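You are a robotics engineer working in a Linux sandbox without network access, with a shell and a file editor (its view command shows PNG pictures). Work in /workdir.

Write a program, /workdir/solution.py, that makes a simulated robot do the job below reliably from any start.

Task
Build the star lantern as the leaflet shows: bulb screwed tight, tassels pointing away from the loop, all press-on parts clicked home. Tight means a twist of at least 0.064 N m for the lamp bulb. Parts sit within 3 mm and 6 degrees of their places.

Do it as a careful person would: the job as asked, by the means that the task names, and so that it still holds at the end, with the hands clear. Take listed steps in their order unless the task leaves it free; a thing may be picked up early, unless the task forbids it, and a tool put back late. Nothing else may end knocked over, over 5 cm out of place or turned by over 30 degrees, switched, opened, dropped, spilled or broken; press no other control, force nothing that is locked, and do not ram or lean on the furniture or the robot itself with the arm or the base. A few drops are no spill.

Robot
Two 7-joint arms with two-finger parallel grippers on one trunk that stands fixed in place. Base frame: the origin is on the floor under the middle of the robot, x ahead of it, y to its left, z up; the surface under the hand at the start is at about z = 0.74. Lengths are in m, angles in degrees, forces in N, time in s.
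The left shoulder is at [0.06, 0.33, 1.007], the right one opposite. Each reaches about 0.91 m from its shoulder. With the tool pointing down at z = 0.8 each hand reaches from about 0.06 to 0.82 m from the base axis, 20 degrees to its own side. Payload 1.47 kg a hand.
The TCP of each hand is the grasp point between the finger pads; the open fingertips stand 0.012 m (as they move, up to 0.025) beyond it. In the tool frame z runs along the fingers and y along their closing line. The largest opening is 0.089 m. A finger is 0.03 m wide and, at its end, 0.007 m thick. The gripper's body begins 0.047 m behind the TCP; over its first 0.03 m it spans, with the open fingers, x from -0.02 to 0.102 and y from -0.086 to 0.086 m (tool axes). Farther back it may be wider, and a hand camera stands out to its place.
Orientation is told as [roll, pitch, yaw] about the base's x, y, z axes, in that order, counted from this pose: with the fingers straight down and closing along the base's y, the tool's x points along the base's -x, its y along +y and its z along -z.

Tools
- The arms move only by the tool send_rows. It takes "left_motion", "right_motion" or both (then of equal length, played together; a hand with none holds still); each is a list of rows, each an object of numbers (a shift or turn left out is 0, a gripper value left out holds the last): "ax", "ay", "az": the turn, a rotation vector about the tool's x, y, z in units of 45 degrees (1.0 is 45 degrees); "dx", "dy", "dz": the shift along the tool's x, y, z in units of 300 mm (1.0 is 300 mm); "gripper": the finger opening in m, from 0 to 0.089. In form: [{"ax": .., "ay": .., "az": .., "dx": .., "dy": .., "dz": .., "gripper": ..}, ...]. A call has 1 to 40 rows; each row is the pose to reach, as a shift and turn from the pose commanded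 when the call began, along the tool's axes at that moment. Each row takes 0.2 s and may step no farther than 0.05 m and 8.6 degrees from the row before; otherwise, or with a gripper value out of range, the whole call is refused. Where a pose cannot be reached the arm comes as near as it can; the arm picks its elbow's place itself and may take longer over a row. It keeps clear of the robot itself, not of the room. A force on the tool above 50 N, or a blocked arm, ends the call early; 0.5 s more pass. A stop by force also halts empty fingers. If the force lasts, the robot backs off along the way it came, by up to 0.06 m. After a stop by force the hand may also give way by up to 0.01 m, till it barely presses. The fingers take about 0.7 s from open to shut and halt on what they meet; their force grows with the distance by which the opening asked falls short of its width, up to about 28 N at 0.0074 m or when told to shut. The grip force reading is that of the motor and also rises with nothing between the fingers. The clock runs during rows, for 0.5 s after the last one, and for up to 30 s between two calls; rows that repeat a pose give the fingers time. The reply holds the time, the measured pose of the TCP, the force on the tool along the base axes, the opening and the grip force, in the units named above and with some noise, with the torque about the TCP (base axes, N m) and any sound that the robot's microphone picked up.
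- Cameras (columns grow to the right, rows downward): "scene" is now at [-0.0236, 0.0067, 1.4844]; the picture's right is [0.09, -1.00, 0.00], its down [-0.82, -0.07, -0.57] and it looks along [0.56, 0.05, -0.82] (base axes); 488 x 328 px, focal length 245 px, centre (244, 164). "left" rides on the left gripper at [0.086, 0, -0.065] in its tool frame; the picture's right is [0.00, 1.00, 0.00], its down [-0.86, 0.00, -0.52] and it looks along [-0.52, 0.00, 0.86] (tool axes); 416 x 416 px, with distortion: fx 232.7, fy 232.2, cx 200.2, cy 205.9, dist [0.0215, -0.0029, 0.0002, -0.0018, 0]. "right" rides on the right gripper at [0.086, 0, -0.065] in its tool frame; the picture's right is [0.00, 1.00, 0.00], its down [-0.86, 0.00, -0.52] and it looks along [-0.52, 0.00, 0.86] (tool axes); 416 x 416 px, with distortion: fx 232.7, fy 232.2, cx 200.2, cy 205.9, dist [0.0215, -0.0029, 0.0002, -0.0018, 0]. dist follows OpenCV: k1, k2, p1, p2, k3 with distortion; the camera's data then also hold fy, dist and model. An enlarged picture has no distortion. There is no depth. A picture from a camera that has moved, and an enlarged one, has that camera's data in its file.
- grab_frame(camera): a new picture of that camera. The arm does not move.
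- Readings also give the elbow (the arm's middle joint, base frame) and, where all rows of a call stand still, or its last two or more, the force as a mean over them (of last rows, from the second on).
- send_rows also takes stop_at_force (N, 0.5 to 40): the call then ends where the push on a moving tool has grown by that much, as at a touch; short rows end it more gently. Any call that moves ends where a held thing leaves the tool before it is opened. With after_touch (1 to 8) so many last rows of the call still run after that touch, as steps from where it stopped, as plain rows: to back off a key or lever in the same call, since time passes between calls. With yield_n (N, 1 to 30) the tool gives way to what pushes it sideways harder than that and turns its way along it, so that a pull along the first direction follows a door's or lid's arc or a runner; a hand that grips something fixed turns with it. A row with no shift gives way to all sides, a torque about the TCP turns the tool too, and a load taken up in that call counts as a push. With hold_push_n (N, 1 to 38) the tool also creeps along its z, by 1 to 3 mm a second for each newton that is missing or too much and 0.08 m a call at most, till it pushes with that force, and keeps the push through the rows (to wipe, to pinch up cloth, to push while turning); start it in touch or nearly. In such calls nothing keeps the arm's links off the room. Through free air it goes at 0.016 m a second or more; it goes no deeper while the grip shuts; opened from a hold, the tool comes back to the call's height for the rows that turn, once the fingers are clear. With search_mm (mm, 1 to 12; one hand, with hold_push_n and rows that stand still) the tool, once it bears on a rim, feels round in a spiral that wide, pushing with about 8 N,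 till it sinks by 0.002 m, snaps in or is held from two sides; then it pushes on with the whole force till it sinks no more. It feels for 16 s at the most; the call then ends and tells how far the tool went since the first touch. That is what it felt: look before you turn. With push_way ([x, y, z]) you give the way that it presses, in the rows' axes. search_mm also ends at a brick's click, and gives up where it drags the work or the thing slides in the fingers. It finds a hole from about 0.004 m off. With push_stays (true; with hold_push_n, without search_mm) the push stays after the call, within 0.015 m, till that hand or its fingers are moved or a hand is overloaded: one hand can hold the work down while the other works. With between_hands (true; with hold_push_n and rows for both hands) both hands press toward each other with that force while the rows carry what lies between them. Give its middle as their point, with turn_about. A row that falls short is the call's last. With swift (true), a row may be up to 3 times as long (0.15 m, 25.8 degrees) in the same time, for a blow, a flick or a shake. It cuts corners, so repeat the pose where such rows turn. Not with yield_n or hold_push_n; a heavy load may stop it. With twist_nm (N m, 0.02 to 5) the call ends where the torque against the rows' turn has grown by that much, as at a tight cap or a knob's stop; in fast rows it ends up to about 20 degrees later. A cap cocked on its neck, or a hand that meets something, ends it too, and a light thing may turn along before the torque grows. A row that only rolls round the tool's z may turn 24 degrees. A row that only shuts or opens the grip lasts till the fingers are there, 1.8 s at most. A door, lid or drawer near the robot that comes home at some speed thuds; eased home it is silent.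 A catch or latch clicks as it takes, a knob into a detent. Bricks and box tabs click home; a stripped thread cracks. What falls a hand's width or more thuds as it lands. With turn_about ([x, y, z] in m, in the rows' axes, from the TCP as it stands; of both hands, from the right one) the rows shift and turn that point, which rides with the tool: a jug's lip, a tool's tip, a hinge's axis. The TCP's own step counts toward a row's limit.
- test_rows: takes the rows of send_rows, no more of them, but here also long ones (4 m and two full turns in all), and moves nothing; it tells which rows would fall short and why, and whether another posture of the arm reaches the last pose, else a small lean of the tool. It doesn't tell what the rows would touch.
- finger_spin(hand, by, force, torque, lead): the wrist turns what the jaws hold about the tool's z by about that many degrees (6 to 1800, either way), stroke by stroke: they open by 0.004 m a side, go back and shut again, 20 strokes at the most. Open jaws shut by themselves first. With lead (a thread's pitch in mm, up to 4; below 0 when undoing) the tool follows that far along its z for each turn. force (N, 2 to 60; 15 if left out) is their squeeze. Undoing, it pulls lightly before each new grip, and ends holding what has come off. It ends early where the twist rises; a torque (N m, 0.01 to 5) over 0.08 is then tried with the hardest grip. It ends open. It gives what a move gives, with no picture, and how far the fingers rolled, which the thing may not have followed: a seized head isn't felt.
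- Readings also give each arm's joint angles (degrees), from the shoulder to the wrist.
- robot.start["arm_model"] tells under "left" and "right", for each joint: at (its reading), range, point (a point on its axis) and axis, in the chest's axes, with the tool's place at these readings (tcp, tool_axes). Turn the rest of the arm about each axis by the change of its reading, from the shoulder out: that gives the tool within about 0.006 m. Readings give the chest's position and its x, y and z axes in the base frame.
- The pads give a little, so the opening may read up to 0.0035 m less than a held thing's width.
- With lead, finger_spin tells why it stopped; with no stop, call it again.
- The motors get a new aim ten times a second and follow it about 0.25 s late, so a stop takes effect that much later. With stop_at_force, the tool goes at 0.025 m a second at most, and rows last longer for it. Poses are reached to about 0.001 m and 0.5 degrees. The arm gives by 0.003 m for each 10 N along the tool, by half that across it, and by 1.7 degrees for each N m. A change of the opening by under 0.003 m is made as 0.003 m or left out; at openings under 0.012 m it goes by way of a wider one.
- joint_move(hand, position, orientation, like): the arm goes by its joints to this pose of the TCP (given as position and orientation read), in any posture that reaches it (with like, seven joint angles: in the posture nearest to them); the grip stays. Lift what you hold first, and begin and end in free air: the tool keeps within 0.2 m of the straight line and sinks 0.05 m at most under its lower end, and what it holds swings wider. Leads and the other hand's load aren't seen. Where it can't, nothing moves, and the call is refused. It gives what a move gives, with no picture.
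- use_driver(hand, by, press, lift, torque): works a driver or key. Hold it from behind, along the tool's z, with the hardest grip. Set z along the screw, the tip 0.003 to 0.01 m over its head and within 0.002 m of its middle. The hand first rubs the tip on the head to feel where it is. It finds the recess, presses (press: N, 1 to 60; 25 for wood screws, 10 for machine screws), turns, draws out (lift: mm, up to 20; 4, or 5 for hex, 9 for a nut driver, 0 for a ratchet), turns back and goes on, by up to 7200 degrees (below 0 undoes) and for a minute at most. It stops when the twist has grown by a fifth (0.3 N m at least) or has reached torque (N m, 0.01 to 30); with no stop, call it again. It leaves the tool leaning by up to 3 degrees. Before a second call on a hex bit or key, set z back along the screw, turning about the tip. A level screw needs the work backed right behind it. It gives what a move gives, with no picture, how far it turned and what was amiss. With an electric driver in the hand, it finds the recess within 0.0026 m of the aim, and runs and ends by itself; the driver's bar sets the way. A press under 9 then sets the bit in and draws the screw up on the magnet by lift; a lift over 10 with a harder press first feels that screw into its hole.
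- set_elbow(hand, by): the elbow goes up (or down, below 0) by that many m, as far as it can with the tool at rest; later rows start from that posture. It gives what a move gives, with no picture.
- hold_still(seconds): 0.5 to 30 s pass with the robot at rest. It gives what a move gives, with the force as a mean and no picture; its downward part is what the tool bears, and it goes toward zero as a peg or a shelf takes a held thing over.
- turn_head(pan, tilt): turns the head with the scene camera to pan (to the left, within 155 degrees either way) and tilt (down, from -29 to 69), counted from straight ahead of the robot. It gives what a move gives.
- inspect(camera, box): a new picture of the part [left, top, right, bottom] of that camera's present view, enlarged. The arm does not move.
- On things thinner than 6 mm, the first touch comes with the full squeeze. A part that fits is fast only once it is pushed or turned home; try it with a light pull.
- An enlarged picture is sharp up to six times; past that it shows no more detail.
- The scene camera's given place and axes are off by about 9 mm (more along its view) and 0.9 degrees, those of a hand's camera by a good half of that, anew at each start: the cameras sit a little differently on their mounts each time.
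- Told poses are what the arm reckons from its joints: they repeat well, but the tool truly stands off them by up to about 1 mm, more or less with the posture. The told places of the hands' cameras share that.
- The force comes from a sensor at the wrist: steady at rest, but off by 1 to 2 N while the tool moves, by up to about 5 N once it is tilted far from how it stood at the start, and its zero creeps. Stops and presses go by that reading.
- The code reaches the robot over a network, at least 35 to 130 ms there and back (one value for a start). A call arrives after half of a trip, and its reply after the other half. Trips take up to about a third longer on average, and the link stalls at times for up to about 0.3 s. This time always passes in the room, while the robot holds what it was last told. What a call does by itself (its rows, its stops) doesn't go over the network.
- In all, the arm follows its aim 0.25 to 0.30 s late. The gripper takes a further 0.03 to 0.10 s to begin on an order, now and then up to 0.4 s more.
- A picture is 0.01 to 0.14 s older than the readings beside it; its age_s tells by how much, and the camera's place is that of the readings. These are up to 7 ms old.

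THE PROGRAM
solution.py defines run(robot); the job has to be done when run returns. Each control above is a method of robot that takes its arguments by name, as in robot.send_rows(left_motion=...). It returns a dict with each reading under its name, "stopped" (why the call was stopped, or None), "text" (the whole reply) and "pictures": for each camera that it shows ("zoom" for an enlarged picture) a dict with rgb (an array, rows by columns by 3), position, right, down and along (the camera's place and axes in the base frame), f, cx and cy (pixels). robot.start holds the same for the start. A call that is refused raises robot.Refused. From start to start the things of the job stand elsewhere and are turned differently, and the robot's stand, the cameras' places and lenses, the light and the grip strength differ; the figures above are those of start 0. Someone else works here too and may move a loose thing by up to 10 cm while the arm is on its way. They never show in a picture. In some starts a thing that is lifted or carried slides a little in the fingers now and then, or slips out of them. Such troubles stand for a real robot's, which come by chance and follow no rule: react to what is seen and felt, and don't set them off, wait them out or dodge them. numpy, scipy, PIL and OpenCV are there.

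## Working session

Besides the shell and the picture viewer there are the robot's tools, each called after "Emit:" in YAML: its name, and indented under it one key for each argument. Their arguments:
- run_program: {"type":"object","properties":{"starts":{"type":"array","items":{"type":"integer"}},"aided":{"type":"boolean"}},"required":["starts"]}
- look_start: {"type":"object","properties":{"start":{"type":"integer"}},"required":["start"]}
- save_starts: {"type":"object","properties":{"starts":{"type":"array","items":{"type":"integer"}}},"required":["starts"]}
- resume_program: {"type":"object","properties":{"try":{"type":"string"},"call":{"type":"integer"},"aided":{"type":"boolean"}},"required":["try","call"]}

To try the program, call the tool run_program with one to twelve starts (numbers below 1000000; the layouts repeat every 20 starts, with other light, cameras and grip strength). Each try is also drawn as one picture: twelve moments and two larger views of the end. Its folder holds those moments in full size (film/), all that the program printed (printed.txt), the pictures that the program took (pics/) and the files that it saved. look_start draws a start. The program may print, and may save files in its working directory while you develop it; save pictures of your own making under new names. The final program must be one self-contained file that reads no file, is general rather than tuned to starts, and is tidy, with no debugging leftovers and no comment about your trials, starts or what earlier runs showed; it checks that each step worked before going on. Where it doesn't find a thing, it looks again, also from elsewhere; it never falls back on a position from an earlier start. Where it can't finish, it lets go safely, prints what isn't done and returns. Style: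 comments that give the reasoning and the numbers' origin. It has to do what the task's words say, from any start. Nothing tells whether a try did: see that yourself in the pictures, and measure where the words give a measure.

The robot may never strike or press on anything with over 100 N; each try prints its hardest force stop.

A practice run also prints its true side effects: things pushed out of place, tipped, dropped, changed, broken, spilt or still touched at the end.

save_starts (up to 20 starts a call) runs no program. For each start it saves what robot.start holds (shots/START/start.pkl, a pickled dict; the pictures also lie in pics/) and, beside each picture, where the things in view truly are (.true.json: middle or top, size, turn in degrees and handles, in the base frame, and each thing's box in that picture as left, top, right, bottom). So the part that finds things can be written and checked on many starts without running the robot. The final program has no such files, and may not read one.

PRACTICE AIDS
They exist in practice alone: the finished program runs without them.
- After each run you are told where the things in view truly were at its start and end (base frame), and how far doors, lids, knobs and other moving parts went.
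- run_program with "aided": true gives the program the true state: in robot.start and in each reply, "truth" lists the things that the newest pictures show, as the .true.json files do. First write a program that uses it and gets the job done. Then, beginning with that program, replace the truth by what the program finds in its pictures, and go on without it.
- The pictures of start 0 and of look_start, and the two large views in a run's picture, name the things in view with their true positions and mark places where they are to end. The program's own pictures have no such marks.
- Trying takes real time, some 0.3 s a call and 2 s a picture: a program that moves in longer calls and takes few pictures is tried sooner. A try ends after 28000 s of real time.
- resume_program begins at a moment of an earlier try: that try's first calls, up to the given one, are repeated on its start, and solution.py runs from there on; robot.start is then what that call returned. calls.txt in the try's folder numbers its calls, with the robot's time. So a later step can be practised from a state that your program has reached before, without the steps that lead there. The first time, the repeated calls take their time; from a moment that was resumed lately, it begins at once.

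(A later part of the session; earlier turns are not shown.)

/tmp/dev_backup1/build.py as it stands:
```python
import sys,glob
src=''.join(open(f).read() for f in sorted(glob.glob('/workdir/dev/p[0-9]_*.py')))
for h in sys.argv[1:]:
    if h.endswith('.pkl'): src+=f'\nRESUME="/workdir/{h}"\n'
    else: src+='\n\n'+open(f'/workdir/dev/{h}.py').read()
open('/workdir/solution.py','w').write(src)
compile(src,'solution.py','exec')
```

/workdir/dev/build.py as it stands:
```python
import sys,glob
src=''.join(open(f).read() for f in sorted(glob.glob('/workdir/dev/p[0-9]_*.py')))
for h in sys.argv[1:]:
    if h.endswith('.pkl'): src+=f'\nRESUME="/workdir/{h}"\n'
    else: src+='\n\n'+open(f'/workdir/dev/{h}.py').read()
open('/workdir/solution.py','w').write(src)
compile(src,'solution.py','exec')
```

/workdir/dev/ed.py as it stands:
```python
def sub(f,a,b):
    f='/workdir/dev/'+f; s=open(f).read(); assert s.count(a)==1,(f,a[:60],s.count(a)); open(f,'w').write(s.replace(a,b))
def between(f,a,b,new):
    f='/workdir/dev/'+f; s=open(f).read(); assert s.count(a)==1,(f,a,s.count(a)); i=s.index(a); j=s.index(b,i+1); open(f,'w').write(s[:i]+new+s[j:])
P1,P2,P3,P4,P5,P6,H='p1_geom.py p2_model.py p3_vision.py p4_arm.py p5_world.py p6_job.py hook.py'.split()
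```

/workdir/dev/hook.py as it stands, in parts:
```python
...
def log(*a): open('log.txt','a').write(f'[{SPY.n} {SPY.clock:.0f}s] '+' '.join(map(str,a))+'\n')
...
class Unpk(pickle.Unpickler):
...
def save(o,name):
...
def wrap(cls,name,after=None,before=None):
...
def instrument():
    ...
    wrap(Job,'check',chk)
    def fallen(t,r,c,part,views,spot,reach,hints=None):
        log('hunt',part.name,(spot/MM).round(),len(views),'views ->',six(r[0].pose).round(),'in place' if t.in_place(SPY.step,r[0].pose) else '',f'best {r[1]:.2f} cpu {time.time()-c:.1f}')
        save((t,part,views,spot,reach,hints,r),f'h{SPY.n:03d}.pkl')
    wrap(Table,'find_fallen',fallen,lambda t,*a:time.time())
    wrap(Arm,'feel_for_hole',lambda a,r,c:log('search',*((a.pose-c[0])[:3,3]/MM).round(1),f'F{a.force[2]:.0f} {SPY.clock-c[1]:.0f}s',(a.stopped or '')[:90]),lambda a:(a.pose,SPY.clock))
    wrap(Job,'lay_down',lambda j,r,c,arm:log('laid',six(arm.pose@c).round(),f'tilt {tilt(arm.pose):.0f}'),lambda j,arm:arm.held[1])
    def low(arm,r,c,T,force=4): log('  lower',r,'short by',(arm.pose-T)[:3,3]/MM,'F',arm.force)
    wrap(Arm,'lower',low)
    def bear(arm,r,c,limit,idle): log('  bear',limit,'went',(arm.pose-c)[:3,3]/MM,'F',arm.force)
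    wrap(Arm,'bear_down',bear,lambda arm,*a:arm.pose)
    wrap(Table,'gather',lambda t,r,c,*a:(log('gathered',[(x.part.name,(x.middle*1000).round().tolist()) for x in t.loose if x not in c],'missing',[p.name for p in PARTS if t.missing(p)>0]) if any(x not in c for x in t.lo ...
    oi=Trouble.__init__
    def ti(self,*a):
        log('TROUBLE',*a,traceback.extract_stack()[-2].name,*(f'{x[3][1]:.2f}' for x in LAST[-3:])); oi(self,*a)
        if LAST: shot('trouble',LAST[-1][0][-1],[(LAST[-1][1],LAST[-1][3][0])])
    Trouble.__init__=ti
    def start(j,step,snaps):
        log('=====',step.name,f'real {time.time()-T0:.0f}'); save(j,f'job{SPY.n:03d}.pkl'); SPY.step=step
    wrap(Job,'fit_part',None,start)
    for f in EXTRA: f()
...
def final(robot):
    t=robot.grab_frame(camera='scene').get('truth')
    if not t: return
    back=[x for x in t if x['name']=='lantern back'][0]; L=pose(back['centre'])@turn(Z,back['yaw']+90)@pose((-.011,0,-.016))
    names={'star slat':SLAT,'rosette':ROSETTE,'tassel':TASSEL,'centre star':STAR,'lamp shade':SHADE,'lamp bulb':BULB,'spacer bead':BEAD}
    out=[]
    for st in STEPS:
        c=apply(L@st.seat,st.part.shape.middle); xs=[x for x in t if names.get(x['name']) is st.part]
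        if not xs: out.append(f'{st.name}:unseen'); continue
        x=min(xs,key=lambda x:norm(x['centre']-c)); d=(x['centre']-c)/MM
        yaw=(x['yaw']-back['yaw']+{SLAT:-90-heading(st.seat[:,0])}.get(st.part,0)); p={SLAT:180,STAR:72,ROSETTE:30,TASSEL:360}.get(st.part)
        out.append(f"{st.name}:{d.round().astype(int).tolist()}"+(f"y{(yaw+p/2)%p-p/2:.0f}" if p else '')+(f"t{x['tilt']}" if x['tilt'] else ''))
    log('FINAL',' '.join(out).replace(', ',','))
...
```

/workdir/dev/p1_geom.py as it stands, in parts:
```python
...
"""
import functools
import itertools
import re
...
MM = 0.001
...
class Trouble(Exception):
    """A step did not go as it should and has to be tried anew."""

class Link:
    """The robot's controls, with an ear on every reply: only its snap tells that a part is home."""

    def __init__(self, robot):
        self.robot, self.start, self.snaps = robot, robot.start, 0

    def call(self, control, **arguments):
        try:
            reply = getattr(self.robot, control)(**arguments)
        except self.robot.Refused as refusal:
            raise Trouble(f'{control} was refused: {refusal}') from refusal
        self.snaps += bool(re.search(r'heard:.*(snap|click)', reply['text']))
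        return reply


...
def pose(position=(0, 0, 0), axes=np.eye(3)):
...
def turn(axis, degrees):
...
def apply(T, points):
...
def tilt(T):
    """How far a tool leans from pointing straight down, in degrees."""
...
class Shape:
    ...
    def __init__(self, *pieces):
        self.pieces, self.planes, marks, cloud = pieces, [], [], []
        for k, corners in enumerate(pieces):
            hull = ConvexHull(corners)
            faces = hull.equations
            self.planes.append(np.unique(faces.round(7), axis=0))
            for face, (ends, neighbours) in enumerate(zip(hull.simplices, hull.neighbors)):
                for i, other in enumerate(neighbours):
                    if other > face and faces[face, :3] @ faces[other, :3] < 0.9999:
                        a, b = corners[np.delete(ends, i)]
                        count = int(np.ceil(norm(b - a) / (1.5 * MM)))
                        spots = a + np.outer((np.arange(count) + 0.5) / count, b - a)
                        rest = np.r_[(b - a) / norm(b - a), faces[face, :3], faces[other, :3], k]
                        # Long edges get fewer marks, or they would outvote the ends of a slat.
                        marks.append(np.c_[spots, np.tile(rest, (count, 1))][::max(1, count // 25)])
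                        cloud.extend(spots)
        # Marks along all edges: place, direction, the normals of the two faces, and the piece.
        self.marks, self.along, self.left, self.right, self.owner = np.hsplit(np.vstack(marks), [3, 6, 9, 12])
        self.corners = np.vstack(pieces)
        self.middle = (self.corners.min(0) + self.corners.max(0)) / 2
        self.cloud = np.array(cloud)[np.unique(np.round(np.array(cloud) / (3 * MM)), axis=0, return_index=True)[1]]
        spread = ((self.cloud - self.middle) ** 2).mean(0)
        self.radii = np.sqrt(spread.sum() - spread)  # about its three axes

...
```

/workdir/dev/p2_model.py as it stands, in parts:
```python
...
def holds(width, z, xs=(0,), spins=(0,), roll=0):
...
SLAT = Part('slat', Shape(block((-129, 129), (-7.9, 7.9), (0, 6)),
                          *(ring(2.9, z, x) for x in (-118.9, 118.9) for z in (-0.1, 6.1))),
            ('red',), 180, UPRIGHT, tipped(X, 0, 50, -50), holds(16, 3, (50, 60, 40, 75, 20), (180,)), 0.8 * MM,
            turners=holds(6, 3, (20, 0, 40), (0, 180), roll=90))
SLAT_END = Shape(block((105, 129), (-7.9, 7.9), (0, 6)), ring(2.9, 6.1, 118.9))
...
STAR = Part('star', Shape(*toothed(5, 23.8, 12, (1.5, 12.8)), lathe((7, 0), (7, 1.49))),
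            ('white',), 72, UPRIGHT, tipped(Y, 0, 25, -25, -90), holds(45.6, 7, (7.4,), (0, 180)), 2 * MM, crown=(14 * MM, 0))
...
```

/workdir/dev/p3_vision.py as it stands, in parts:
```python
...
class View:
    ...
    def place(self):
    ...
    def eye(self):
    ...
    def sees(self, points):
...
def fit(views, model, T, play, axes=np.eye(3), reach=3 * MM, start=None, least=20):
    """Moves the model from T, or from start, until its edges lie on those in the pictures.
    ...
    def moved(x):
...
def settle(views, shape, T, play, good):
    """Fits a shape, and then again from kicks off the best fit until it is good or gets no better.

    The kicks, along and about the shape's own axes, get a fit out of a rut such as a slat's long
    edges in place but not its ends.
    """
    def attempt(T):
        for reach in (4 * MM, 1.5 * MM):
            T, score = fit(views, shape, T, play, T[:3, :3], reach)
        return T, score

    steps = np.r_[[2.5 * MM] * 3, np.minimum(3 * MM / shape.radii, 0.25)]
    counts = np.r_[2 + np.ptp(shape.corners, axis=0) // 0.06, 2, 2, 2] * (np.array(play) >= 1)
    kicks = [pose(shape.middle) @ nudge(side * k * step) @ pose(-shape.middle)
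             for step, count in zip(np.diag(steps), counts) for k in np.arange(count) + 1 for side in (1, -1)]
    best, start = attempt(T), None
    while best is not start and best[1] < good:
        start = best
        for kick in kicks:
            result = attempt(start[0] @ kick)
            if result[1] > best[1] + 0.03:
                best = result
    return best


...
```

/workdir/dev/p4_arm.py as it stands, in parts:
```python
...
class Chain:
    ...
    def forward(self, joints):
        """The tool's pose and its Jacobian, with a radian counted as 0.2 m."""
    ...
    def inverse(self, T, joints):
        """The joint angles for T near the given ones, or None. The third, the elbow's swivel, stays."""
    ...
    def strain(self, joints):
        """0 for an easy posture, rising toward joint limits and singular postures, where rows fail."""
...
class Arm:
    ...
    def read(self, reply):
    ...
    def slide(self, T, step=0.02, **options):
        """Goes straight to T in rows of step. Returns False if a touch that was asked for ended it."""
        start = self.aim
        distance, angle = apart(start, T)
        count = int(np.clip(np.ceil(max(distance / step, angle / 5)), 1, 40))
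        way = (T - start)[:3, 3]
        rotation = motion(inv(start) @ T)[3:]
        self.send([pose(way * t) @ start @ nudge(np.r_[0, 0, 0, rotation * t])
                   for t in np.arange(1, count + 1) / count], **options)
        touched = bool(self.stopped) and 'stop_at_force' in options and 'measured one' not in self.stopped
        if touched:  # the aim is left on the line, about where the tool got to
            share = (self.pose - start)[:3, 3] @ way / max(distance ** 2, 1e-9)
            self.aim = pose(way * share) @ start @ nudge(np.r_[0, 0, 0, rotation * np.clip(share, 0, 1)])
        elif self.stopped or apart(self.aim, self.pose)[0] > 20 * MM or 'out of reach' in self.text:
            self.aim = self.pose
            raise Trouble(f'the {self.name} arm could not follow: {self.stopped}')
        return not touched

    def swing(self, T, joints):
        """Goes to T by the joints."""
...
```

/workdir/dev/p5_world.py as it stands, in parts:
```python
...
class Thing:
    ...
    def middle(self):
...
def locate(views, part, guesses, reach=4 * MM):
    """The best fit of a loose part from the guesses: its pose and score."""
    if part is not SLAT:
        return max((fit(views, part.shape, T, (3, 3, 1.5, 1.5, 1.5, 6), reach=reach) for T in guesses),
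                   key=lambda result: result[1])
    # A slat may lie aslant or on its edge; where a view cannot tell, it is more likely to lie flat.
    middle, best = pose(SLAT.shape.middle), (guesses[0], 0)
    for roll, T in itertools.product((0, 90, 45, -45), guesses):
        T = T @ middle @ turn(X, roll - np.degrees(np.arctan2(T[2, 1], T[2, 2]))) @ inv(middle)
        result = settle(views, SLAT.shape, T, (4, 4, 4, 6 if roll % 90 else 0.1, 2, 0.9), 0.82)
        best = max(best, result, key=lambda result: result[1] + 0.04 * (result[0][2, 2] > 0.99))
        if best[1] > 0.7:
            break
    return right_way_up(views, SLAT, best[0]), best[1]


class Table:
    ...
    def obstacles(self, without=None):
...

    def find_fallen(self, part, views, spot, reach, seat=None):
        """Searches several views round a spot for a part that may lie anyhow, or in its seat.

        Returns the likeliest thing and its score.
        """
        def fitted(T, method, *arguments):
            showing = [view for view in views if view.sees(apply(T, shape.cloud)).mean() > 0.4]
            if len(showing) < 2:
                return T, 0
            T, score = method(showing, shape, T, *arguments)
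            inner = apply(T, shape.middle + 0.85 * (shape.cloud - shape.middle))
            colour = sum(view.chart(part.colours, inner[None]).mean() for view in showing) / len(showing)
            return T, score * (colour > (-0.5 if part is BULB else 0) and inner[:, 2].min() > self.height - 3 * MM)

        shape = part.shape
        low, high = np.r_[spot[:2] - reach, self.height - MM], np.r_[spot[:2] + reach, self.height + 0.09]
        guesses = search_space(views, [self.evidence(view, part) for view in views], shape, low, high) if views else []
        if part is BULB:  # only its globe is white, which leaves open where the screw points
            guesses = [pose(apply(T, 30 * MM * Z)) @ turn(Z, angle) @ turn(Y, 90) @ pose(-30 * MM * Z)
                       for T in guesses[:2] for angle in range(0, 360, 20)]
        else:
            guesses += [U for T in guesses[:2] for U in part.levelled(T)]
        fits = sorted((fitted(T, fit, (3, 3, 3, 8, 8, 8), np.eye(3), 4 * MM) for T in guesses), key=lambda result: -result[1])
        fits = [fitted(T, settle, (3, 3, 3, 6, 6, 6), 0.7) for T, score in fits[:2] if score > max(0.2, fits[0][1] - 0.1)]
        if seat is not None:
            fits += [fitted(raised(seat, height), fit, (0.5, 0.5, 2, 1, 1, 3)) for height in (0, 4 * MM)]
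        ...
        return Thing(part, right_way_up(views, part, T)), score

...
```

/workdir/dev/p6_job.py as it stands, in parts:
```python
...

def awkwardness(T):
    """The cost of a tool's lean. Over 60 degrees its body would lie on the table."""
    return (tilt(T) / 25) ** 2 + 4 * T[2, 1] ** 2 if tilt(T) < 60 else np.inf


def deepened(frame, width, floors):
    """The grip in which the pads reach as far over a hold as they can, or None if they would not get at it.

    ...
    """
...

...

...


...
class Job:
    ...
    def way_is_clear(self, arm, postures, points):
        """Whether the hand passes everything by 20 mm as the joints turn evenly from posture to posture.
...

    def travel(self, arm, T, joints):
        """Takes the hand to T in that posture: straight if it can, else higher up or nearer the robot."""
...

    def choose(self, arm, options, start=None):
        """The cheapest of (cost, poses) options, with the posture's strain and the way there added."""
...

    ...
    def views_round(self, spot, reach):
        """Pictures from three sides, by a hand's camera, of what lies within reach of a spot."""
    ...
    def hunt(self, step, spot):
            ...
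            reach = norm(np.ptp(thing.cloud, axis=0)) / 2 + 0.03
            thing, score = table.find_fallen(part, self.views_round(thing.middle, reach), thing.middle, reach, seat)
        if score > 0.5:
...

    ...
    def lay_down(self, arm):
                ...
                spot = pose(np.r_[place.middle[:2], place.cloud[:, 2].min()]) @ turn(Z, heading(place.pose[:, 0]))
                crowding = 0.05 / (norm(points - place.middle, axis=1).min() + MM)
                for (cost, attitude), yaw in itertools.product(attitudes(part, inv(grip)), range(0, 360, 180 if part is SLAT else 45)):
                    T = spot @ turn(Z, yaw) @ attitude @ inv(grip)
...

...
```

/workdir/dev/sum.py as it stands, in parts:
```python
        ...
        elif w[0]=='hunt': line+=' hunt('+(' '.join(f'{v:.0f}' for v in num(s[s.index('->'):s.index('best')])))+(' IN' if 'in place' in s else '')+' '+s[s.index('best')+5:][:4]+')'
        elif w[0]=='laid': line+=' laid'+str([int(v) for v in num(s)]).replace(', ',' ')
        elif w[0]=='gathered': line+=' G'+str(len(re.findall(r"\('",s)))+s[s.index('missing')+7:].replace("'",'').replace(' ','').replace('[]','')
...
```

View /workdir/pics/m.png

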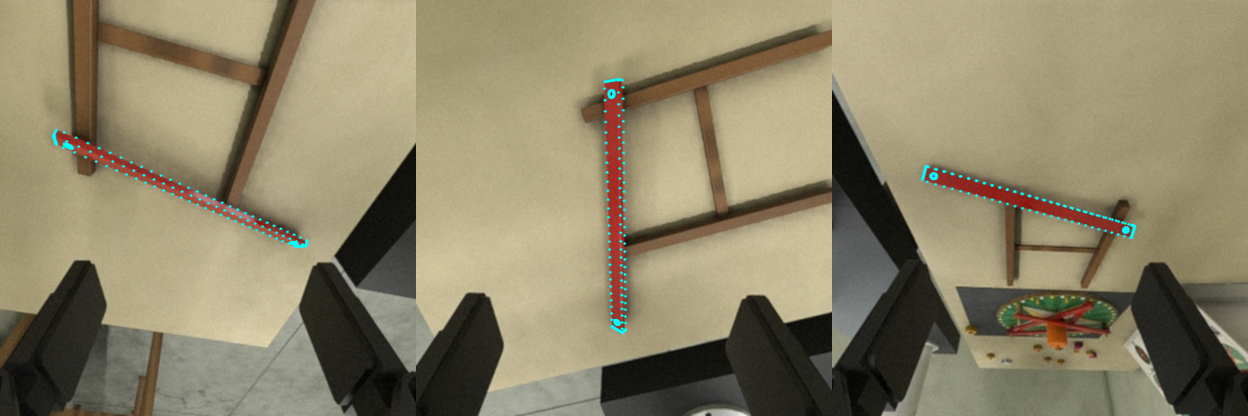

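```bash
cd /workdir && cat > /tmp/e.py <<'EOF'
exec(open('/workdir/dev/ed.py').read())
sub(P1,'''class Link:''','''class Refusal(Trouble):
    """The robot would not do what was asked, and has not moved."""


class Link:''')
sub(P1,"raise Trouble(f'{control} was refused","raise Refusal(f'{control} was refused")
sub(P1,"self.pieces, self.planes, marks, cloud = pieces, [], [], []","self.pieces, self.planes, marks, cloud, volumes = pieces, [], [], [], []")
sub(P1,"            faces = hull.equations\n","            faces = hull.equations\n            volumes.append(hull.volume)\n")
sub(P1,"self.middle = (self.corners.min(0) + self.corners.max(0)) / 2","self.middle = np.average([corners.mean(0) for corners in pieces], 0, volumes)")
sub(H,"c=apply(L@st.seat,st.part.shape.middle)","c=apply(L@st.seat,(st.part.shape.corners.min(0)+st.part.shape.corners.max(0))/2*[st.part is not STAR,1,1])")
sub(P2,"turners=holds(6, 3, (20, 0, 40), (0, 180), roll=90))","turners=holds(6, 3, (20, 0, 40), (0, 180), roll=90) + holds(16, 3, (30, -30, 0, 60, -60), (0, 180), roll=45))")
between(P3,"    def attempt(T):","    steps = np.r_",'''    def framed(T):
        return np.mean([view.sees(apply(T, shape.cloud)).mean() for view in views]) + 1e-9

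    def attempt(U):  # a fit gains nothing by moving what does not match out of sight
        for reach in (4 * MM, 1.5 * MM):
            U, score = fit(views, shape, U, play, U[:3, :3], reach)
        return U, score * min(1, framed(U) / framed(T))

''')
sub(P4,'''        touched = bool(self.stopped) and''','''        if 'left the tool' in (self.stopped or ''):  # empty fingers have come off what they touched
            self.aim = self.pose
            return self.slide(T, step, **options)
        touched = bool(self.stopped) and''')
between(P5,"    middle, best = pose(SLAT.shape.middle)","        best = max(best, result",'''    middle, best = pose(SLAT.shape.middle), (guesses[0], 0)
    for roll, T in itertools.product((0, 90, 45, -45), guesses):
        known = np.degrees(np.arctan2(T[2, 1], T[2, 2]))
        roll = known if abs(known) > 10 else roll
        T = T @ middle @ turn(X, roll - known) @ inv(middle)
        result = settle(views, SLAT.shape, T, (4, 4, 4, 6 if roll % 90 else 0.1, 2, 0.9), 0.82)
''')
sub(P5,"        if best[1] > 0.7:\n","        if best[1] > 0.7 or abs(known) > 10:\n")
sub(P5,"def find_fallen(self, part, views, spot, reach, seat=None):","def find_fallen(self, part, views, spot, reach, seat=None, hints=()):")
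sub(P5,"fits = sorted((fitted(T, fit, (3, 3, 3, 8, 8, 8), np.eye(3), 4 * MM) for T in guesses), key=lambda result: -result[1])",
 "fits = [fitted(T, fit, (3, 3, 3, 8, 8, 8), np.eye(3), 4 * MM) for T in [*guesses, *hints]]\n        fits.sort(key=lambda result: -result[1])")
sub(H,"def fallen(t,r,c,part,views,spot,reach,hints=None):","def fallen(t,r,c,part,views,spot,reach,hints=None,more=()):")
sub(P6,"            thing, score = table.find_fallen(part, self.views_round(thing.middle, reach), thing.middle, reach, seat)",
 "            closer = self.views_round(thing.middle, reach)\n            thing, score = table.find_fallen(part, closer, thing.middle, reach, seat, [thing.pose])")
between(P6,"def awkwardness(T):","def deepened",'''def awkwardness(T):
    """The cost of a tool's lean. Over 60 degrees its body would lie on the table; sideways, one finger soon does."""
    return (tilt(T) / 25) ** 2 + 4 * T[2, 1] ** 2 if tilt(T) < 60 and abs(T[2, 1]) < 0.45 else np.inf


''')
between(P6,"    def travel(self, arm, T, joints):","    def choose(",'''    def ways(self, arm, T, joints):
        """Ways to T in that posture, each a list of poses with their postures: straight, higher up, nearer the robot."""
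        for up, back in ((0, 0), (0.04, 0), (0.1, 0), (0.1, 0.1), (0.2, 0.15), (0.2, 0.25), (0.1, -0.1), (0.2, -0.15)):
            for pieces in (1, 2, 3):
                legs, way, start = [], [], arm.joints
                for U, near in ((arm.aim, arm.joints), (T, joints)):
                    out = (U[:3, 3] - arm.shoulder) * [1, 1, 0]
                    U = pose(up * Z - out / norm(out) * min(max(norm(out) - 0.35, 0), back)) @ U
                    legs.append((U, arm.chain.inverse(U, near)))
                for U, end in [leg for leg in legs if up and arm.chain.strain(leg[1]) < np.inf] + [(T, joints)]:
                    share = pieces if np.abs(end - start).max() > 45 else 1
                    way += [(arm.chain.forward(q)[0], q) for q in np.linspace(start, end, share + 1)[1:-1]] + [(U, end)]
                    start = end
                yield way

    def travel(self, arm, T, joints):
        """Takes the hand to T by the first way that is clear. The robot refuses those that come near itself."""
        self.parked.discard(arm)
        points = self.table.obstacles()
        for way in self.ways(arm, T, joints):
            if self.way_is_clear(arm, [arm.joints] + [q for _, q in way], points):
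                with contextlib.suppress(Refusal):
                    for U, q in way:
                        arm.swing(U, q)
                    return
        raise Trouble(f'no clear way for the {arm.name} arm')

''')
sub(P1,"import functools\n","import contextlib\nimport functools\n")
sub(P6,"                crowding = 0.05 / (norm(points - place.middle, axis=1).min() + MM)\n",
"                # The table's front edge is at x = 0.21, and a round part may roll.\n                crowding = 0.05 / (norm(points - place.middle, axis=1).min() + MM) + 40 * max(0, 0.38 - place.middle[0])\n")
sub(H,"    oi=Trouble.__init__","""    def rev(t,r,c,view,low,high):
        gone=[(x,p) for x,p in c if x not in t.loose]
        if gone: log('lost',*[x.part.name for x,p in gone]); save((view,[(x.part.shape,q) for x,p in gone for q in (p,x.pose)]),f'v{SPY.n:03d}_lost.pkl')
    wrap(Table,'review',rev,lambda t,*a:[(x,x.pose) for x in t.loose])
    oi=Trouble.__init__""")
sub('sum.py',"        elif w[0]=='laid':","        elif w[0]=='lost': line+=' lost:'+','.join(w[1:])\n        elif w[0]=='laid':")
EOF
python /tmp/e.py && python dev/build.py && grep -n "refused\|no way there" runs/033_start5/log.txt | cut -c1-400 | head; python dev/sum.py 033_start5 | cut -c1-330 | head -12
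```

```text
6:[52 102s] TROUBLE joint_move was refused: it found no way there; nothing moved call 0.93 0.93 0.90
13:[80 158s] TROUBLE joint_move was refused: it found no way there; nothing moved call 0.91 0.91 0.81
## 033_start5
 G16
39 bulb: L(ln64,t29) !!joint_move was refused: it found no way there; nothing moved call
52 bulb: v3.7 laid[245 -100 753 91 75 0 26] hunt(246 -101 752 96 89 6 0.85) L(ln64,t29) !!joint_move was refused: it found no way there; nothing moved call
80 bulb: v4.6 laid[229 -107 754 91 75 45 26] hunt(119 -321 751 45 85 162 0.45) !!out of the right arm's reach visit !!out of the right arm's reach visit hunt(0 0 0 0 0 0 0.00) G1 R(ln64,t29) h.96 v7.4 ok.86/.94z5.9 ok.91/.90z-0.5
125 shade: R(ln56,t33) !!the shade slipped out of the fingers read
135 shade: hunt(360 -304 761 87 -63 146 0.85) R(ln56,t33) h.86 INJECT off [-0.2 -1.1] v8.7 S(-3.2 2.1 -6.0 F0 5s stopped in row 3 (right hand): it sank and bears again, or is held from two sides; the com) b16 LANT0.98/3 ok.94/.93z0.7 v6.8 *snap !!the right arm could not follow: stopped in row 1 (right hand): the hel
183 shade: hunt(476 -1 750 -0 0 -0 IN 0.88)
191 slat 1: L(ln8,t4) L(ln-8,t3) h.87 ok.68/.76
216 slat 2: L(ln0,t0) h.87 v1.8 ok.72/.81
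235 slat 3: L(ln-8,t8) h.83 v3.7 ok.65/.76
252 slat 4: L(ln-8,t9) h.91 v2.5 ok.65/.79
```

```bash
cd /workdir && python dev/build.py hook
```

```text
(no output)
```

Emit:
run_program:
  starts: [1,6,7,8]
  aided: true

```text
start 1: the program ran to its end; ended at 821 s after 457 calls; force stops 0; side effects: none; picture: runs/034_start1/film.png
truly, at the start (base frame, m): lantern back middle [0.529, -0.05, 0.766], turned -90.0 degrees; star slat middle [0.451, 0.169, 0.757], turned -9.0 degrees; star slat middle [0.483, 0.221, 0.757], turned 0.0 degrees; star slat middle [0.487, 0.265, 0.757], turned 0.0 degrees; star slat middle [0.479, 0.309, 0.757], turned 0.0 degrees; star slat middle [0.525, 0.374, 0.755], turned -9.0 degrees; spacer bead middle [0.617, -0.377, 0.749], turned 21.0 degrees; rosette middle [0.332, -0.092, 0.75], turned -45.0 degrees; rosette middle [0.496, -0.351, 0.748], turned -74.0 degrees; rosette middle [0.754, -0.41, 0.748], turned -163.0 degrees; rosette middle [0.685, -0.373, 0.748], turned 86.0 degrees; rosette middle [0.63, -0.464, 0.748], turned 83.0 degrees; lamp bulb middle [0.519, -0.264, 0.752], turned -97.0 degrees; lamp shade middle [0.473, -0.498, 0.764], turned 152.0 degrees; centre star middle [0.629, -0.263, 0.747], turned -79.0 degrees; tassel middle [0.313, -0.306, 0.749], turned 160.0 degrees
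truly, at the end (base frame, m): lantern back middle [0.515, -0.036, 0.766], turned -90.0 degrees; star slat middle [0.516, 0.001, 0.753], turned -18.0 degrees; star slat middle [0.473, -0.058, 0.759], turned -54.0 degrees; star slat middle [0.542, -0.036, 0.765], turned 90.0 degrees; star slat middle [0.473, -0.013, 0.771], turned -126.0 degrees; star slat middle [0.516, -0.073, 0.777], turned -162.0 degrees; spacer bead middle [0.628, -0.036, 0.765], turned -17.0 degrees; rosette middle [0.629, -0.036, 0.789], turned 180.0 degrees; rosette middle [0.403, 0.038, 0.77], turned -30.0 degrees; rosette middle [0.402, -0.109, 0.789], turned 150.0 degrees; rosette middle [0.542, -0.155, 0.777], turned 120.0 degrees; rosette middle [0.542, 0.083, 0.783], turned -151.0 degrees; lamp bulb middle [0.504, -0.036, 0.774], turned -64.0 degrees; lamp shade middle [0.504, -0.036, 0.782], turned -101.0 degrees; centre star middle [0.504, -0.034, 0.812], turned -18.0 degrees; tassel middle [0.341, -0.006, 0.753], turned -89.0 degrees
tassel 1: the tassel slipped out of the fingers
The lantern is built.

start 6: the program ran to its end; ended at 711 s after 437 calls; force stops 0; side effects: none; picture: runs/034_start6/film.png
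truly, at the start (base frame, m): lantern back middle [0.529, 0.05, 0.766], turned -90.0 degrees; star slat middle [0.481, 0.25, 0.752], turned -4.0 degrees; star slat middle [0.488, 0.306, 0.757], turned 0.0 degrees; star slat middle [0.487, 0.365, 0.757], turned 0.0 degrees; star slat middle [0.484, 0.411, 0.757], turned -2.0 degrees; star slat middle [0.526, 0.452, 0.757], turned 2.0 degrees; spacer bead middle [0.427, -0.348, 0.749], turned -112.0 degrees; rosette middle [0.669, -0.208, 0.748], turned 28.0 degrees; rosette middle [0.318, 0.051, 0.75], turned 63.0 degrees; rosette middle [0.456, -0.249, 0.748], turned -43.0 degrees; rosette middle [0.509, -0.146, 0.748], turned -17.0 degrees; rosette middle [0.341, -0.081, 0.75], turned 12.0 degrees; lamp bulb middle [0.277, -0.033, 0.752], turned 68.0 degrees; lamp shade middle [0.572, -0.431, 0.764], turned -74.0 degrees; centre star middle [0.364, -0.437, 0.747], turned 151.0 degrees; tassel middle [0.363, -0.234, 0.749], turned -153.0 degrees
truly, at the end (base frame, m): lantern back middle [0.52, 0.053, 0.766], turned -92.0 degrees; star slat middle [0.523, 0.09, 0.753], turned -20.0 degrees; star slat middle [0.478, 0.032, 0.759], turned -56.0 degrees; star slat middle [0.548, 0.052, 0.765], turned -92.0 degrees; star slat middle [0.479, 0.077, 0.771], turned -128.0 degrees; star slat middle [0.52, 0.017, 0.777], turned 16.0 degrees; rosette middle [0.552, 0.171, 0.783], turned 59.0 degrees; rosette middle [0.634, 0.049, 0.789], turned 178.0 degrees; rosette middle [0.406, -0.017, 0.789], turned -2.0 degrees; rosette middle [0.411, 0.13, 0.77], turned -1.0 degrees; rosette middle [0.544, -0.067, 0.777], turned -31.0 degrees; lamp shade middle [0.509, 0.053, 0.782], turned 162.0 degrees; centre star middle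 [0.512, 0.053, 0.812], turned -92.0 degrees; tassel middle [0.347, 0.088, 0.753], turned -91.0 degrees; tassel middle [0.346, 0.028, 0.753], turned -91.0 degrees
The lantern is built.

start 7: the program ran to its end; ended at 884 s after 506 calls; force stops 0; side effects: none; picture: runs/034_start7/film.png
truly, at the start (base frame, m): lantern back middle [0.579, 0.05, 0.766], turned -90.0 degrees; star slat middle [0.49, 0.272, 0.757], turned -4.0 degrees; star slat middle [0.533, 0.321, 0.757], turned 0.0 degrees; star slat middle [0.537, 0.365, 0.757], turned 0.0 degrees; star slat middle [0.567, 0.402, 0.757], turned 0.0 degrees; star slat middle [0.614, 0.5, 0.743], turned -22.0 degrees; spacer bead middle [0.587, -0.215, 0.749], turned 45.0 degrees; rosette middle [0.483, -0.17, 0.748], turned 15.0 degrees; rosette middle [0.6, -0.427, 0.748], turned -160.0 degrees; rosette middle [0.44, -0.266, 0.748], turned -161.0 degrees; rosette middle [0.767, -0.196, 0.748], turned 108.0 degrees; rosette middle [0.534, -0.268, 0.748], turned 69.0 degrees; lamp bulb middle [0.639, -0.294, 0.752], turned -37.0 degrees; lamp shade middle [0.781, -0.277, 0.764], turned 177.0 degrees; centre star middle [0.37, -0.202, 0.747], turned 116.0 degrees; tassel middle [0.434, -0.361, 0.749], turned -174.0 degrees
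truly, at the end (base frame, m): lantern back middle [0.577, 0.056, 0.766], turned -90.0 degrees; star slat middle [0.578, 0.093, 0.753], turned -19.0 degrees; star slat middle [0.535, 0.033, 0.759], turned -54.0 degrees; star slat middle [0.605, 0.056, 0.765], turned 90.0 degrees; star slat middle [0.535, 0.079, 0.771], turned 54.0 degrees; star slat middle [0.578, 0.02, 0.777], turned -162.0 degrees; spacer bead middle [0.691, 0.056, 0.765], turned 118.0 degrees; rosette middle [0.691, 0.056, 0.789], turned -91.0 degrees; rosette middle [0.464, -0.017, 0.789], turned -151.0 degrees; rosette middle [0.604, -0.063, 0.777], turned -60.0 degrees; rosette middle [0.465, 0.13, 0.77], turned 119.0 degrees; rosette middle [0.605, 0.175, 0.783], turned 60.0 degrees; lamp bulb middle [0.566, 0.056, 0.774], turned -100.0 degrees; lamp shade middle [0.566, 0.056, 0.782], turned -90.0 degrees; centre star middle [0.568, 0.056, 0.812], turned -90.0 degrees; tassel middle [0.403, 0.087, 0.753], turned -90.0 degrees
shade: the right arm could not follow: None
slat 1: the slat slipped out of the fingers
slat 4: the slat slipped out of the fingers
rosette 3: the rosette slipped out of the fingers
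The lantern is built.

start 8: the program ran to its end; ended at 767 s after 454 calls; force stops 0; side effects: none; picture: runs/034_start8/film.png
truly, at the start (base frame, m): lantern back middle [0.529, 0.05, 0.766], turned -90.0 degrees; star slat middle [0.585, 0.261, 0.755], turned -1.0 degrees; star slat middle [0.518, 0.302, 0.757], turned -3.0 degrees; star slat middle [0.487, 0.365, 0.757], turned 0.0 degrees; star slat middle [0.475, 0.408, 0.757], turned 3.0 degrees; star slat middle [0.529, 0.498, 0.743], turned -16.0 degrees; spacer bead middle [0.428, -0.189, 0.749], turned -55.0 degrees; rosette middle [0.327, -0.451, 0.748], turned -19.0 degrees; rosette middle [0.324, -0.051, 0.75], turned 110.0 degrees; rosette middle [0.382, -0.174, 0.748], turned -32.0 degrees; rosette middle [0.512, -0.296, 0.748], turned 125.0 degrees; rosette middle [0.689, -0.201, 0.748], turned 13.0 degrees; lamp bulb middle [0.711, -0.263, 0.752], turned 16.0 degrees; lamp shade middle [0.571, -0.445, 0.764], turned 32.0 degrees; centre star middle [0.493, -0.171, 0.747], turned 170.0 degrees; tassel middle [0.392, -0.338, 0.749], turned 165.0 degrees
truly, at the end (base frame, m): lantern back middle [0.53, 0.052, 0.766], turned -90.0 degrees; star slat middle [0.532, 0.088, 0.753], turned -18.0 degrees; star slat middle [0.488, 0.029, 0.759], turned -54.0 degrees; star slat middle [0.558, 0.051, 0.765], turned -91.0 degrees; star slat middle [0.489, 0.075, 0.771], turned -126.0 degrees; star slat middle [0.531, 0.015, 0.777], turned -162.0 degrees; spacer bead middle [0.645, 0.051, 0.765], turned 34.0 degrees; rosette middle [0.418, -0.021, 0.789], turned 0.0 degrees; rosette middle [0.644, 0.051, 0.789], turned -150.0 degrees; rosette middle [0.419, 0.126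, 0.77], turned -60.0 degrees; rosette middle [0.559, 0.171, 0.783], turned 90.0 degrees; rosette middle [0.557, -0.067, 0.777], turned 29.0 degrees; lamp bulb middle [0.519, 0.052, 0.774], turned 142.0 degrees; lamp shade middle [0.519, 0.052, 0.782], turned -91.0 degrees; centre star middle [0.52, 0.05, 0.812], turned -162.0 degrees; tassel middle [0.357, 0.084, 0.753], turned -91.0 degrees
The lantern is built.
```

```bash
cd /workdir && python dev/sum.py 034_start1 034_start7 | cut -c1-420; python dev/sum.py 034_start6 034_start8 | grep -E '!!|lost|LANT|FINAL|S\(|hunt|end' | cut -c1-420
```

```text
## 034_start1
 G16
38 bulb: R(ln64,t30) h.85 v7.6 ok.75/.85z5.7 ok.92/.91z-1.1
70 shade: R(ln64,t31) h.88 v3.6 b16 ok.86/.85z-0.2 v5.3 *snap b42
110 slat 1: L(ln0,t0) h.86 ok.70/.78
129 slat 2: L(ln0,t1) h.87 v21.6 h.89 v1.5 ok.80/.80
151 slat 3: L(ln-8,t10) h.88 ok.76/.77
170 slat 4: L(ln0,t0) h.87 v2.1 ok.71/.74
187 bead: R(ln8,t8) h.83 v33.5 S(-9.3 10.4 -33.2 F10 14s) LANT0.81/8 ok.76/.86z0.9
208 slat 5: L(ln-8,t3) h.85~4mm/4 v3.0 ok.79/.79
227 rosette 1: R(ln-8,t7) h.73 v3.6 *snap b16 ok.90/.90z1.1
252 rosette 2: R(ln8,t8) h.76 v2.8 *snap b16 ok.90/.91z1.4
275 rosette 3: R(ln0,t1) h.74 *snap v2.3 ok.87/.88z1.2
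293 rosette 4: R(ln8,t8) h.75 v9.2 S(-6.8 -0.5 -7.2 F2 8s stopped in row 3 (right hand): it sank and bears again, or is held from two sides; the com) *snap b16 ok.87/.88z1.1
318 rosette 5: R(ln16,t17) h.76 v4.0 *snap b16 ok.87/.87z1.8
343 star: R(ln0,t1) h.73 v5.0 *snap b16 ok.84/.84z2.4
367 tassel 1: R(ln8,t8) !!the tassel slipped out of the fingers read
377 tassel 1: hunt(302 -342 745 1 -0 71 0.77) hunt(302 -343 745 -0 0 71 0.63) R(ln-8,t8) h.82 v9.4 S(-4.8 7.7 -6.9 F6 10s) b16 LANT0.91/5 ok.85/.84z1.9 v3.2 *snap b42
423 tassel 2: R(ln-8,t6) h.81~3mm/2 v2.8 b16 ok.84/.84z1.9 v3.4 *snap b42
FINAL bulb:[0,0,0] shade:[0,0,1] slat 1:[0,0,0]y0 slat 2:[0,1,0]y0 slat 3:[-1,0,0]y0 slat 4:[0,0,0]y0 bead:[-1,0,0] slat 5:[0,0,0]y0 rosette 1:[0,0,-1]y0 rosette 2:[0,1,-2]y0 rosette 3:[-1,0,-1]y0 rosette 4:[-1,0,-1]y-1 rosette 5:[-1,0,-1]y0 star:[0,2,2]y0 tassel 1:[1,0,-1]y1 tassel 2:[1,60,-1]y1
end real 1010
## 034_start7
 G16
39 bulb: R(ln64,t30) h.94 v8.2 ok.74/.86z5.7 ok.92/.91z-0.9
71 shade: R(ln64,t25) h.91 v3.4 b16 ok.91/.91z0.2 v5.4 *snap !!the right arm could not follow: None slide
114 shade: hunt(568 52 750 0 -0 -1 IN 0.87)
125 slat 1: L(ln0,t0) !!the slat slipped out of the fingers read
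135 slat 1: hunt(490 274 754 -1 0 176 0.93) L(ln0,t1) h.87 ok.72/.74
160 slat 2: L(ln0,t0) h.86 ok.80/.86
177 slat 3: L(ln-8,t8) h.90 ok.78/.77
196 slat 4: L(ln0,t0) !!the slat slipped out of the fingers read
206 slat 4: hunt(571 407 754 1 -0 -177 0.90) L(ln0,t1) h.87 v3.4 ok.86/.78
231 bead: R(ln-16,t16) h.90 ok.84/.85z1.4
250 slat 5: L(ln8,t8) h.88 ok.75/.76
271 rosette 1: R(ln24,t23) h.86 v4.2 *snap b16 ok.88/.89z2.3
296 rosette 2: R(ln16,t17) h.74 v3.0 *snap b16 ok.88/.88z1.4
322 rosette 3: R(ln0,t1) !!the rosette slipped out of the fingers read
333 rosette 3: hunt(607 -155 749 5 -42 -92 0.67) hunt(607 -155 748 6 -40 -93 0.56) R(ln-8,t8) h.78 v8.9 *snap S(-4.4 4.3 -7.3 F1 7s stopped in row 3 (right hand): it sank and bears again, or is held from two sides; the com) LANT0.80/4 ok.93/.94z0.8
365 rosette 4: R(ln24,t17) h.82 v3.3 *snap b16 ok.90/.91z2.0
390 rosette 5: R(ln0,t1) h.73 v10.3 S(-0.8 -0.9 -7.0 F2 3s stopped in row 3 (right hand): it sank and bears again, or is held from two sides; the com) *snap b16 ok.89/.89z0.7
413 star: R(ln-8,t8) h.93 v5.2 *snap b16 ok.96/.96z2.3
435 tassel 1: R(ln16,t16) h.83 v2.6 b16 ok.87/.87z2.6 v3.6 *snap b42
469 tassel 2: R(ln0,t2) h.83 v1.9 b16 ok.86/.83z-0.8 v3.8 *snap b42
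FINAL bulb:[0,0,0] shade:[0,0,1] slat 1:[0,0,0]y-1 slat 2:[0,0,0]y0 slat 3:[0,0,0]y0 slat 4:[0,0,0]y0 bead:[0,0,0] slat 5:[0,1,0]y0 rosette 1:[0,0,-1]y-1 rosette 2:[0,1,-2]y-1 rosette 3:[-1,0,-1]y0 rosette 4:[0,0,-1]y0 rosette 5:[-1,0,-1]y-1 star:[2,0,2]y0 tassel 1:[1,1,-1]y0 tassel 2:[1,61,-1]y0
end real 1036
186 bead: R(ln-16,t16) h.98 v35.2 S(-0.6 -0.6 -32.4 F0 4s stopped in row 3 (right hand): it sank and bears again, or is held from two sides; the com) ok.83/.85z1.4
398 tassel 2: R(ln0,t1) h.82 v9.2 S(-8.2 3.8 -6.4 F6 12s) b16 LANT0.82/7 ok.86/.86z1.5 v3.3 *snap b42
FINAL bulb:[0,0,0] shade:[0,0,1] slat 1:[1,0,0]y0 slat 2:[1,0,0]y0 slat 3:[0,0,0]y0 slat 4:[0,0,0]y0 bead:[1,1,0] slat 5:[0,1,0]y0 rosette 1:[0,0,-1]y0 rosette 2:[0,0,-2]y1 rosette 3:[1,0,-1]y1 rosette 4:[0,0,-1]y1 rosette 5:[1,0,-1]y0 star:[3,0,2]y0 tassel 1:[0,-1,-1]y1 tassel 2:[3,59,-1]y1
end real 850
131 slat 2: L(ln16,t11) hunt(540 365 754 0 -0 -180 0.40) hunt(487 365 753 -0 -0 0 0.89) L(ln0,t0) h.76 ok.72/.82
247 rosette 1: R(ln16,t16) h.79 v9.7 *snap S(0.1 -0.5 -7.2 F1 2s stopped in row 3 (right hand): it sank and bears again, or is held from two sides; the com) ok.91/.92z1.4
FINAL bulb:[0,0,0] shade:[0,0,1] slat 1:[1,-1,0]y0 slat 2:[0,0,0]y0 slat 3:[0,-1,0]y-1 slat 4:[1,0,0]y0 bead:[1,-1,0] slat 5:[0,0,0]y0 rosette 1:[0,-1,-1]y0 rosette 2:[1,1,-2]y0 rosette 3:[-1,0,-1]y-1 rosette 4:[1,0,-1]y0 rosette 5:[0,0,-1]y0 star:[1,-2,2]y0 tassel 1:[2,2,-1]y-1 tassel 2:[2,62,-1]y-1
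end real 901
```

```bash
cd /workdir && awk '$1>=100 && $1<=114' runs/034_start7/calls.log | cut -c1-220; grep -n "^11[2-4]" runs/034_start7/calls.txt | cut -c1-300
```

```text
100 229.4 send_rows right [568.4  41.1 873.2] [-1.2, 63.8, -91.1] F[0.3, 0.6, 0.2] T[-0.07, 0.04, 0.03] gap 0.0161   ''  
101 231.3 joint_move right [567.8  41.  912.7] [-1.3, 63.8, -91.3] F[0.4, 0.6, 0.3] T[-0.08, 0.05, 0.05] gap 0.0161   ''  
102 233.7 joint_move right [568.2  52.8 909.1] [0.2, 0.2, 0.0] F[-0.1, 0.2, 0.4] T[-0.04, 0.0, 0.0] gap 0.0161   ''  
103 234.7 joint_move right [568.2  52.5 869.8] [-0.1, 0.1, 0.0] F[0.1, 0.5, -0.1] T[-0.08, 0.01, 0.0] gap 0.0161   ''  
104 235.8 send_rows right [567.6  52.5 843.1] [-0.2, 0.1, 0.0] F[-0.2, 0.6, 0.5] T[-0.1, -0.03, 0.01] gap 0.0161   ''  
105 238.6 send_rows right [568.2  52.6 831.5] [-0.2, 0.1, 0.0] F[-0.3, -0.2, 0.9] T[0.02, 0.0, 0.0] gap 0.0161 4 stopped in row 11 (right hand): the force on the tool changed by as much as was asked; the commanded pose n
106 239.7 send_rows right [568.3  52.8 831.4] [-0.1, 0.1, 0.0] F[-1.0, -0.5, 3.2] T[-0.03, 0.02, 0.0] gap 0.0161   ''  
107 240.7 send_rows right [568.5  52.9 831.3] [0.0, 0.1, 0.0] F[-2.6, -1.0, 7.4] T[-0.05, 0.1, 0.0] gap 0.0161   ''  
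108 241.8 send_rows right [568.3  53.  831.2] [0.0, -0.1, 0.0] F[-2.4, -1.3, 9.9] T[-0.11, 0.15, -0.01] gap 0.0161   ''  
109 242.9 send_rows right [568.6  53.2 831.1] [0.0, -0.1, 0.0] F[-4.5, -2.7, 14.0] T[-0.17, 0.18, 0.0] gap 0.0161   ''  
110 243.9 send_rows right [568.8  53.5 831. ] [0.0, 0.0, 0.0] F[-5.5, -3.4, 16.8] T[-0.22, 0.22, -0.01] gap 0.0164   ''  
111 245.0 send_rows right [569.3  53.8 830.8] [-0.1, 0.0, 0.0] F[-5.8, -3.9, 19.3] T[-0.27, 0.34, -0.01] gap 0.0164   ''  
112 246.0 send_rows right [569.8  54.  830.6] [0.0, 0.1, 0.0] F[-7.1, -4.2, 23.8] T[-0.33, 0.47, 0.0] gap 0.0164   ''  
113 247.1 send_rows right [569.7  54.1 830.6] [-0.1, 0.0, 0.0] F[-7.2, -4.9, 26.3] T[-0.39, 0.54, -0.01] gap 0.0164   ''  
114 248.7 send_rows right [569.2  53.9 829.7] [-0.1, -0.1, 0.0] F[-12.1, -8.3, 31.2] T[-0.42, 0.54, -0.02] gap 0.014   '' ['heard: snap'] 
112:112 246.0 s send_rows
113:113 247.1 s send_rows
114:114 248.7 s send_rows
```

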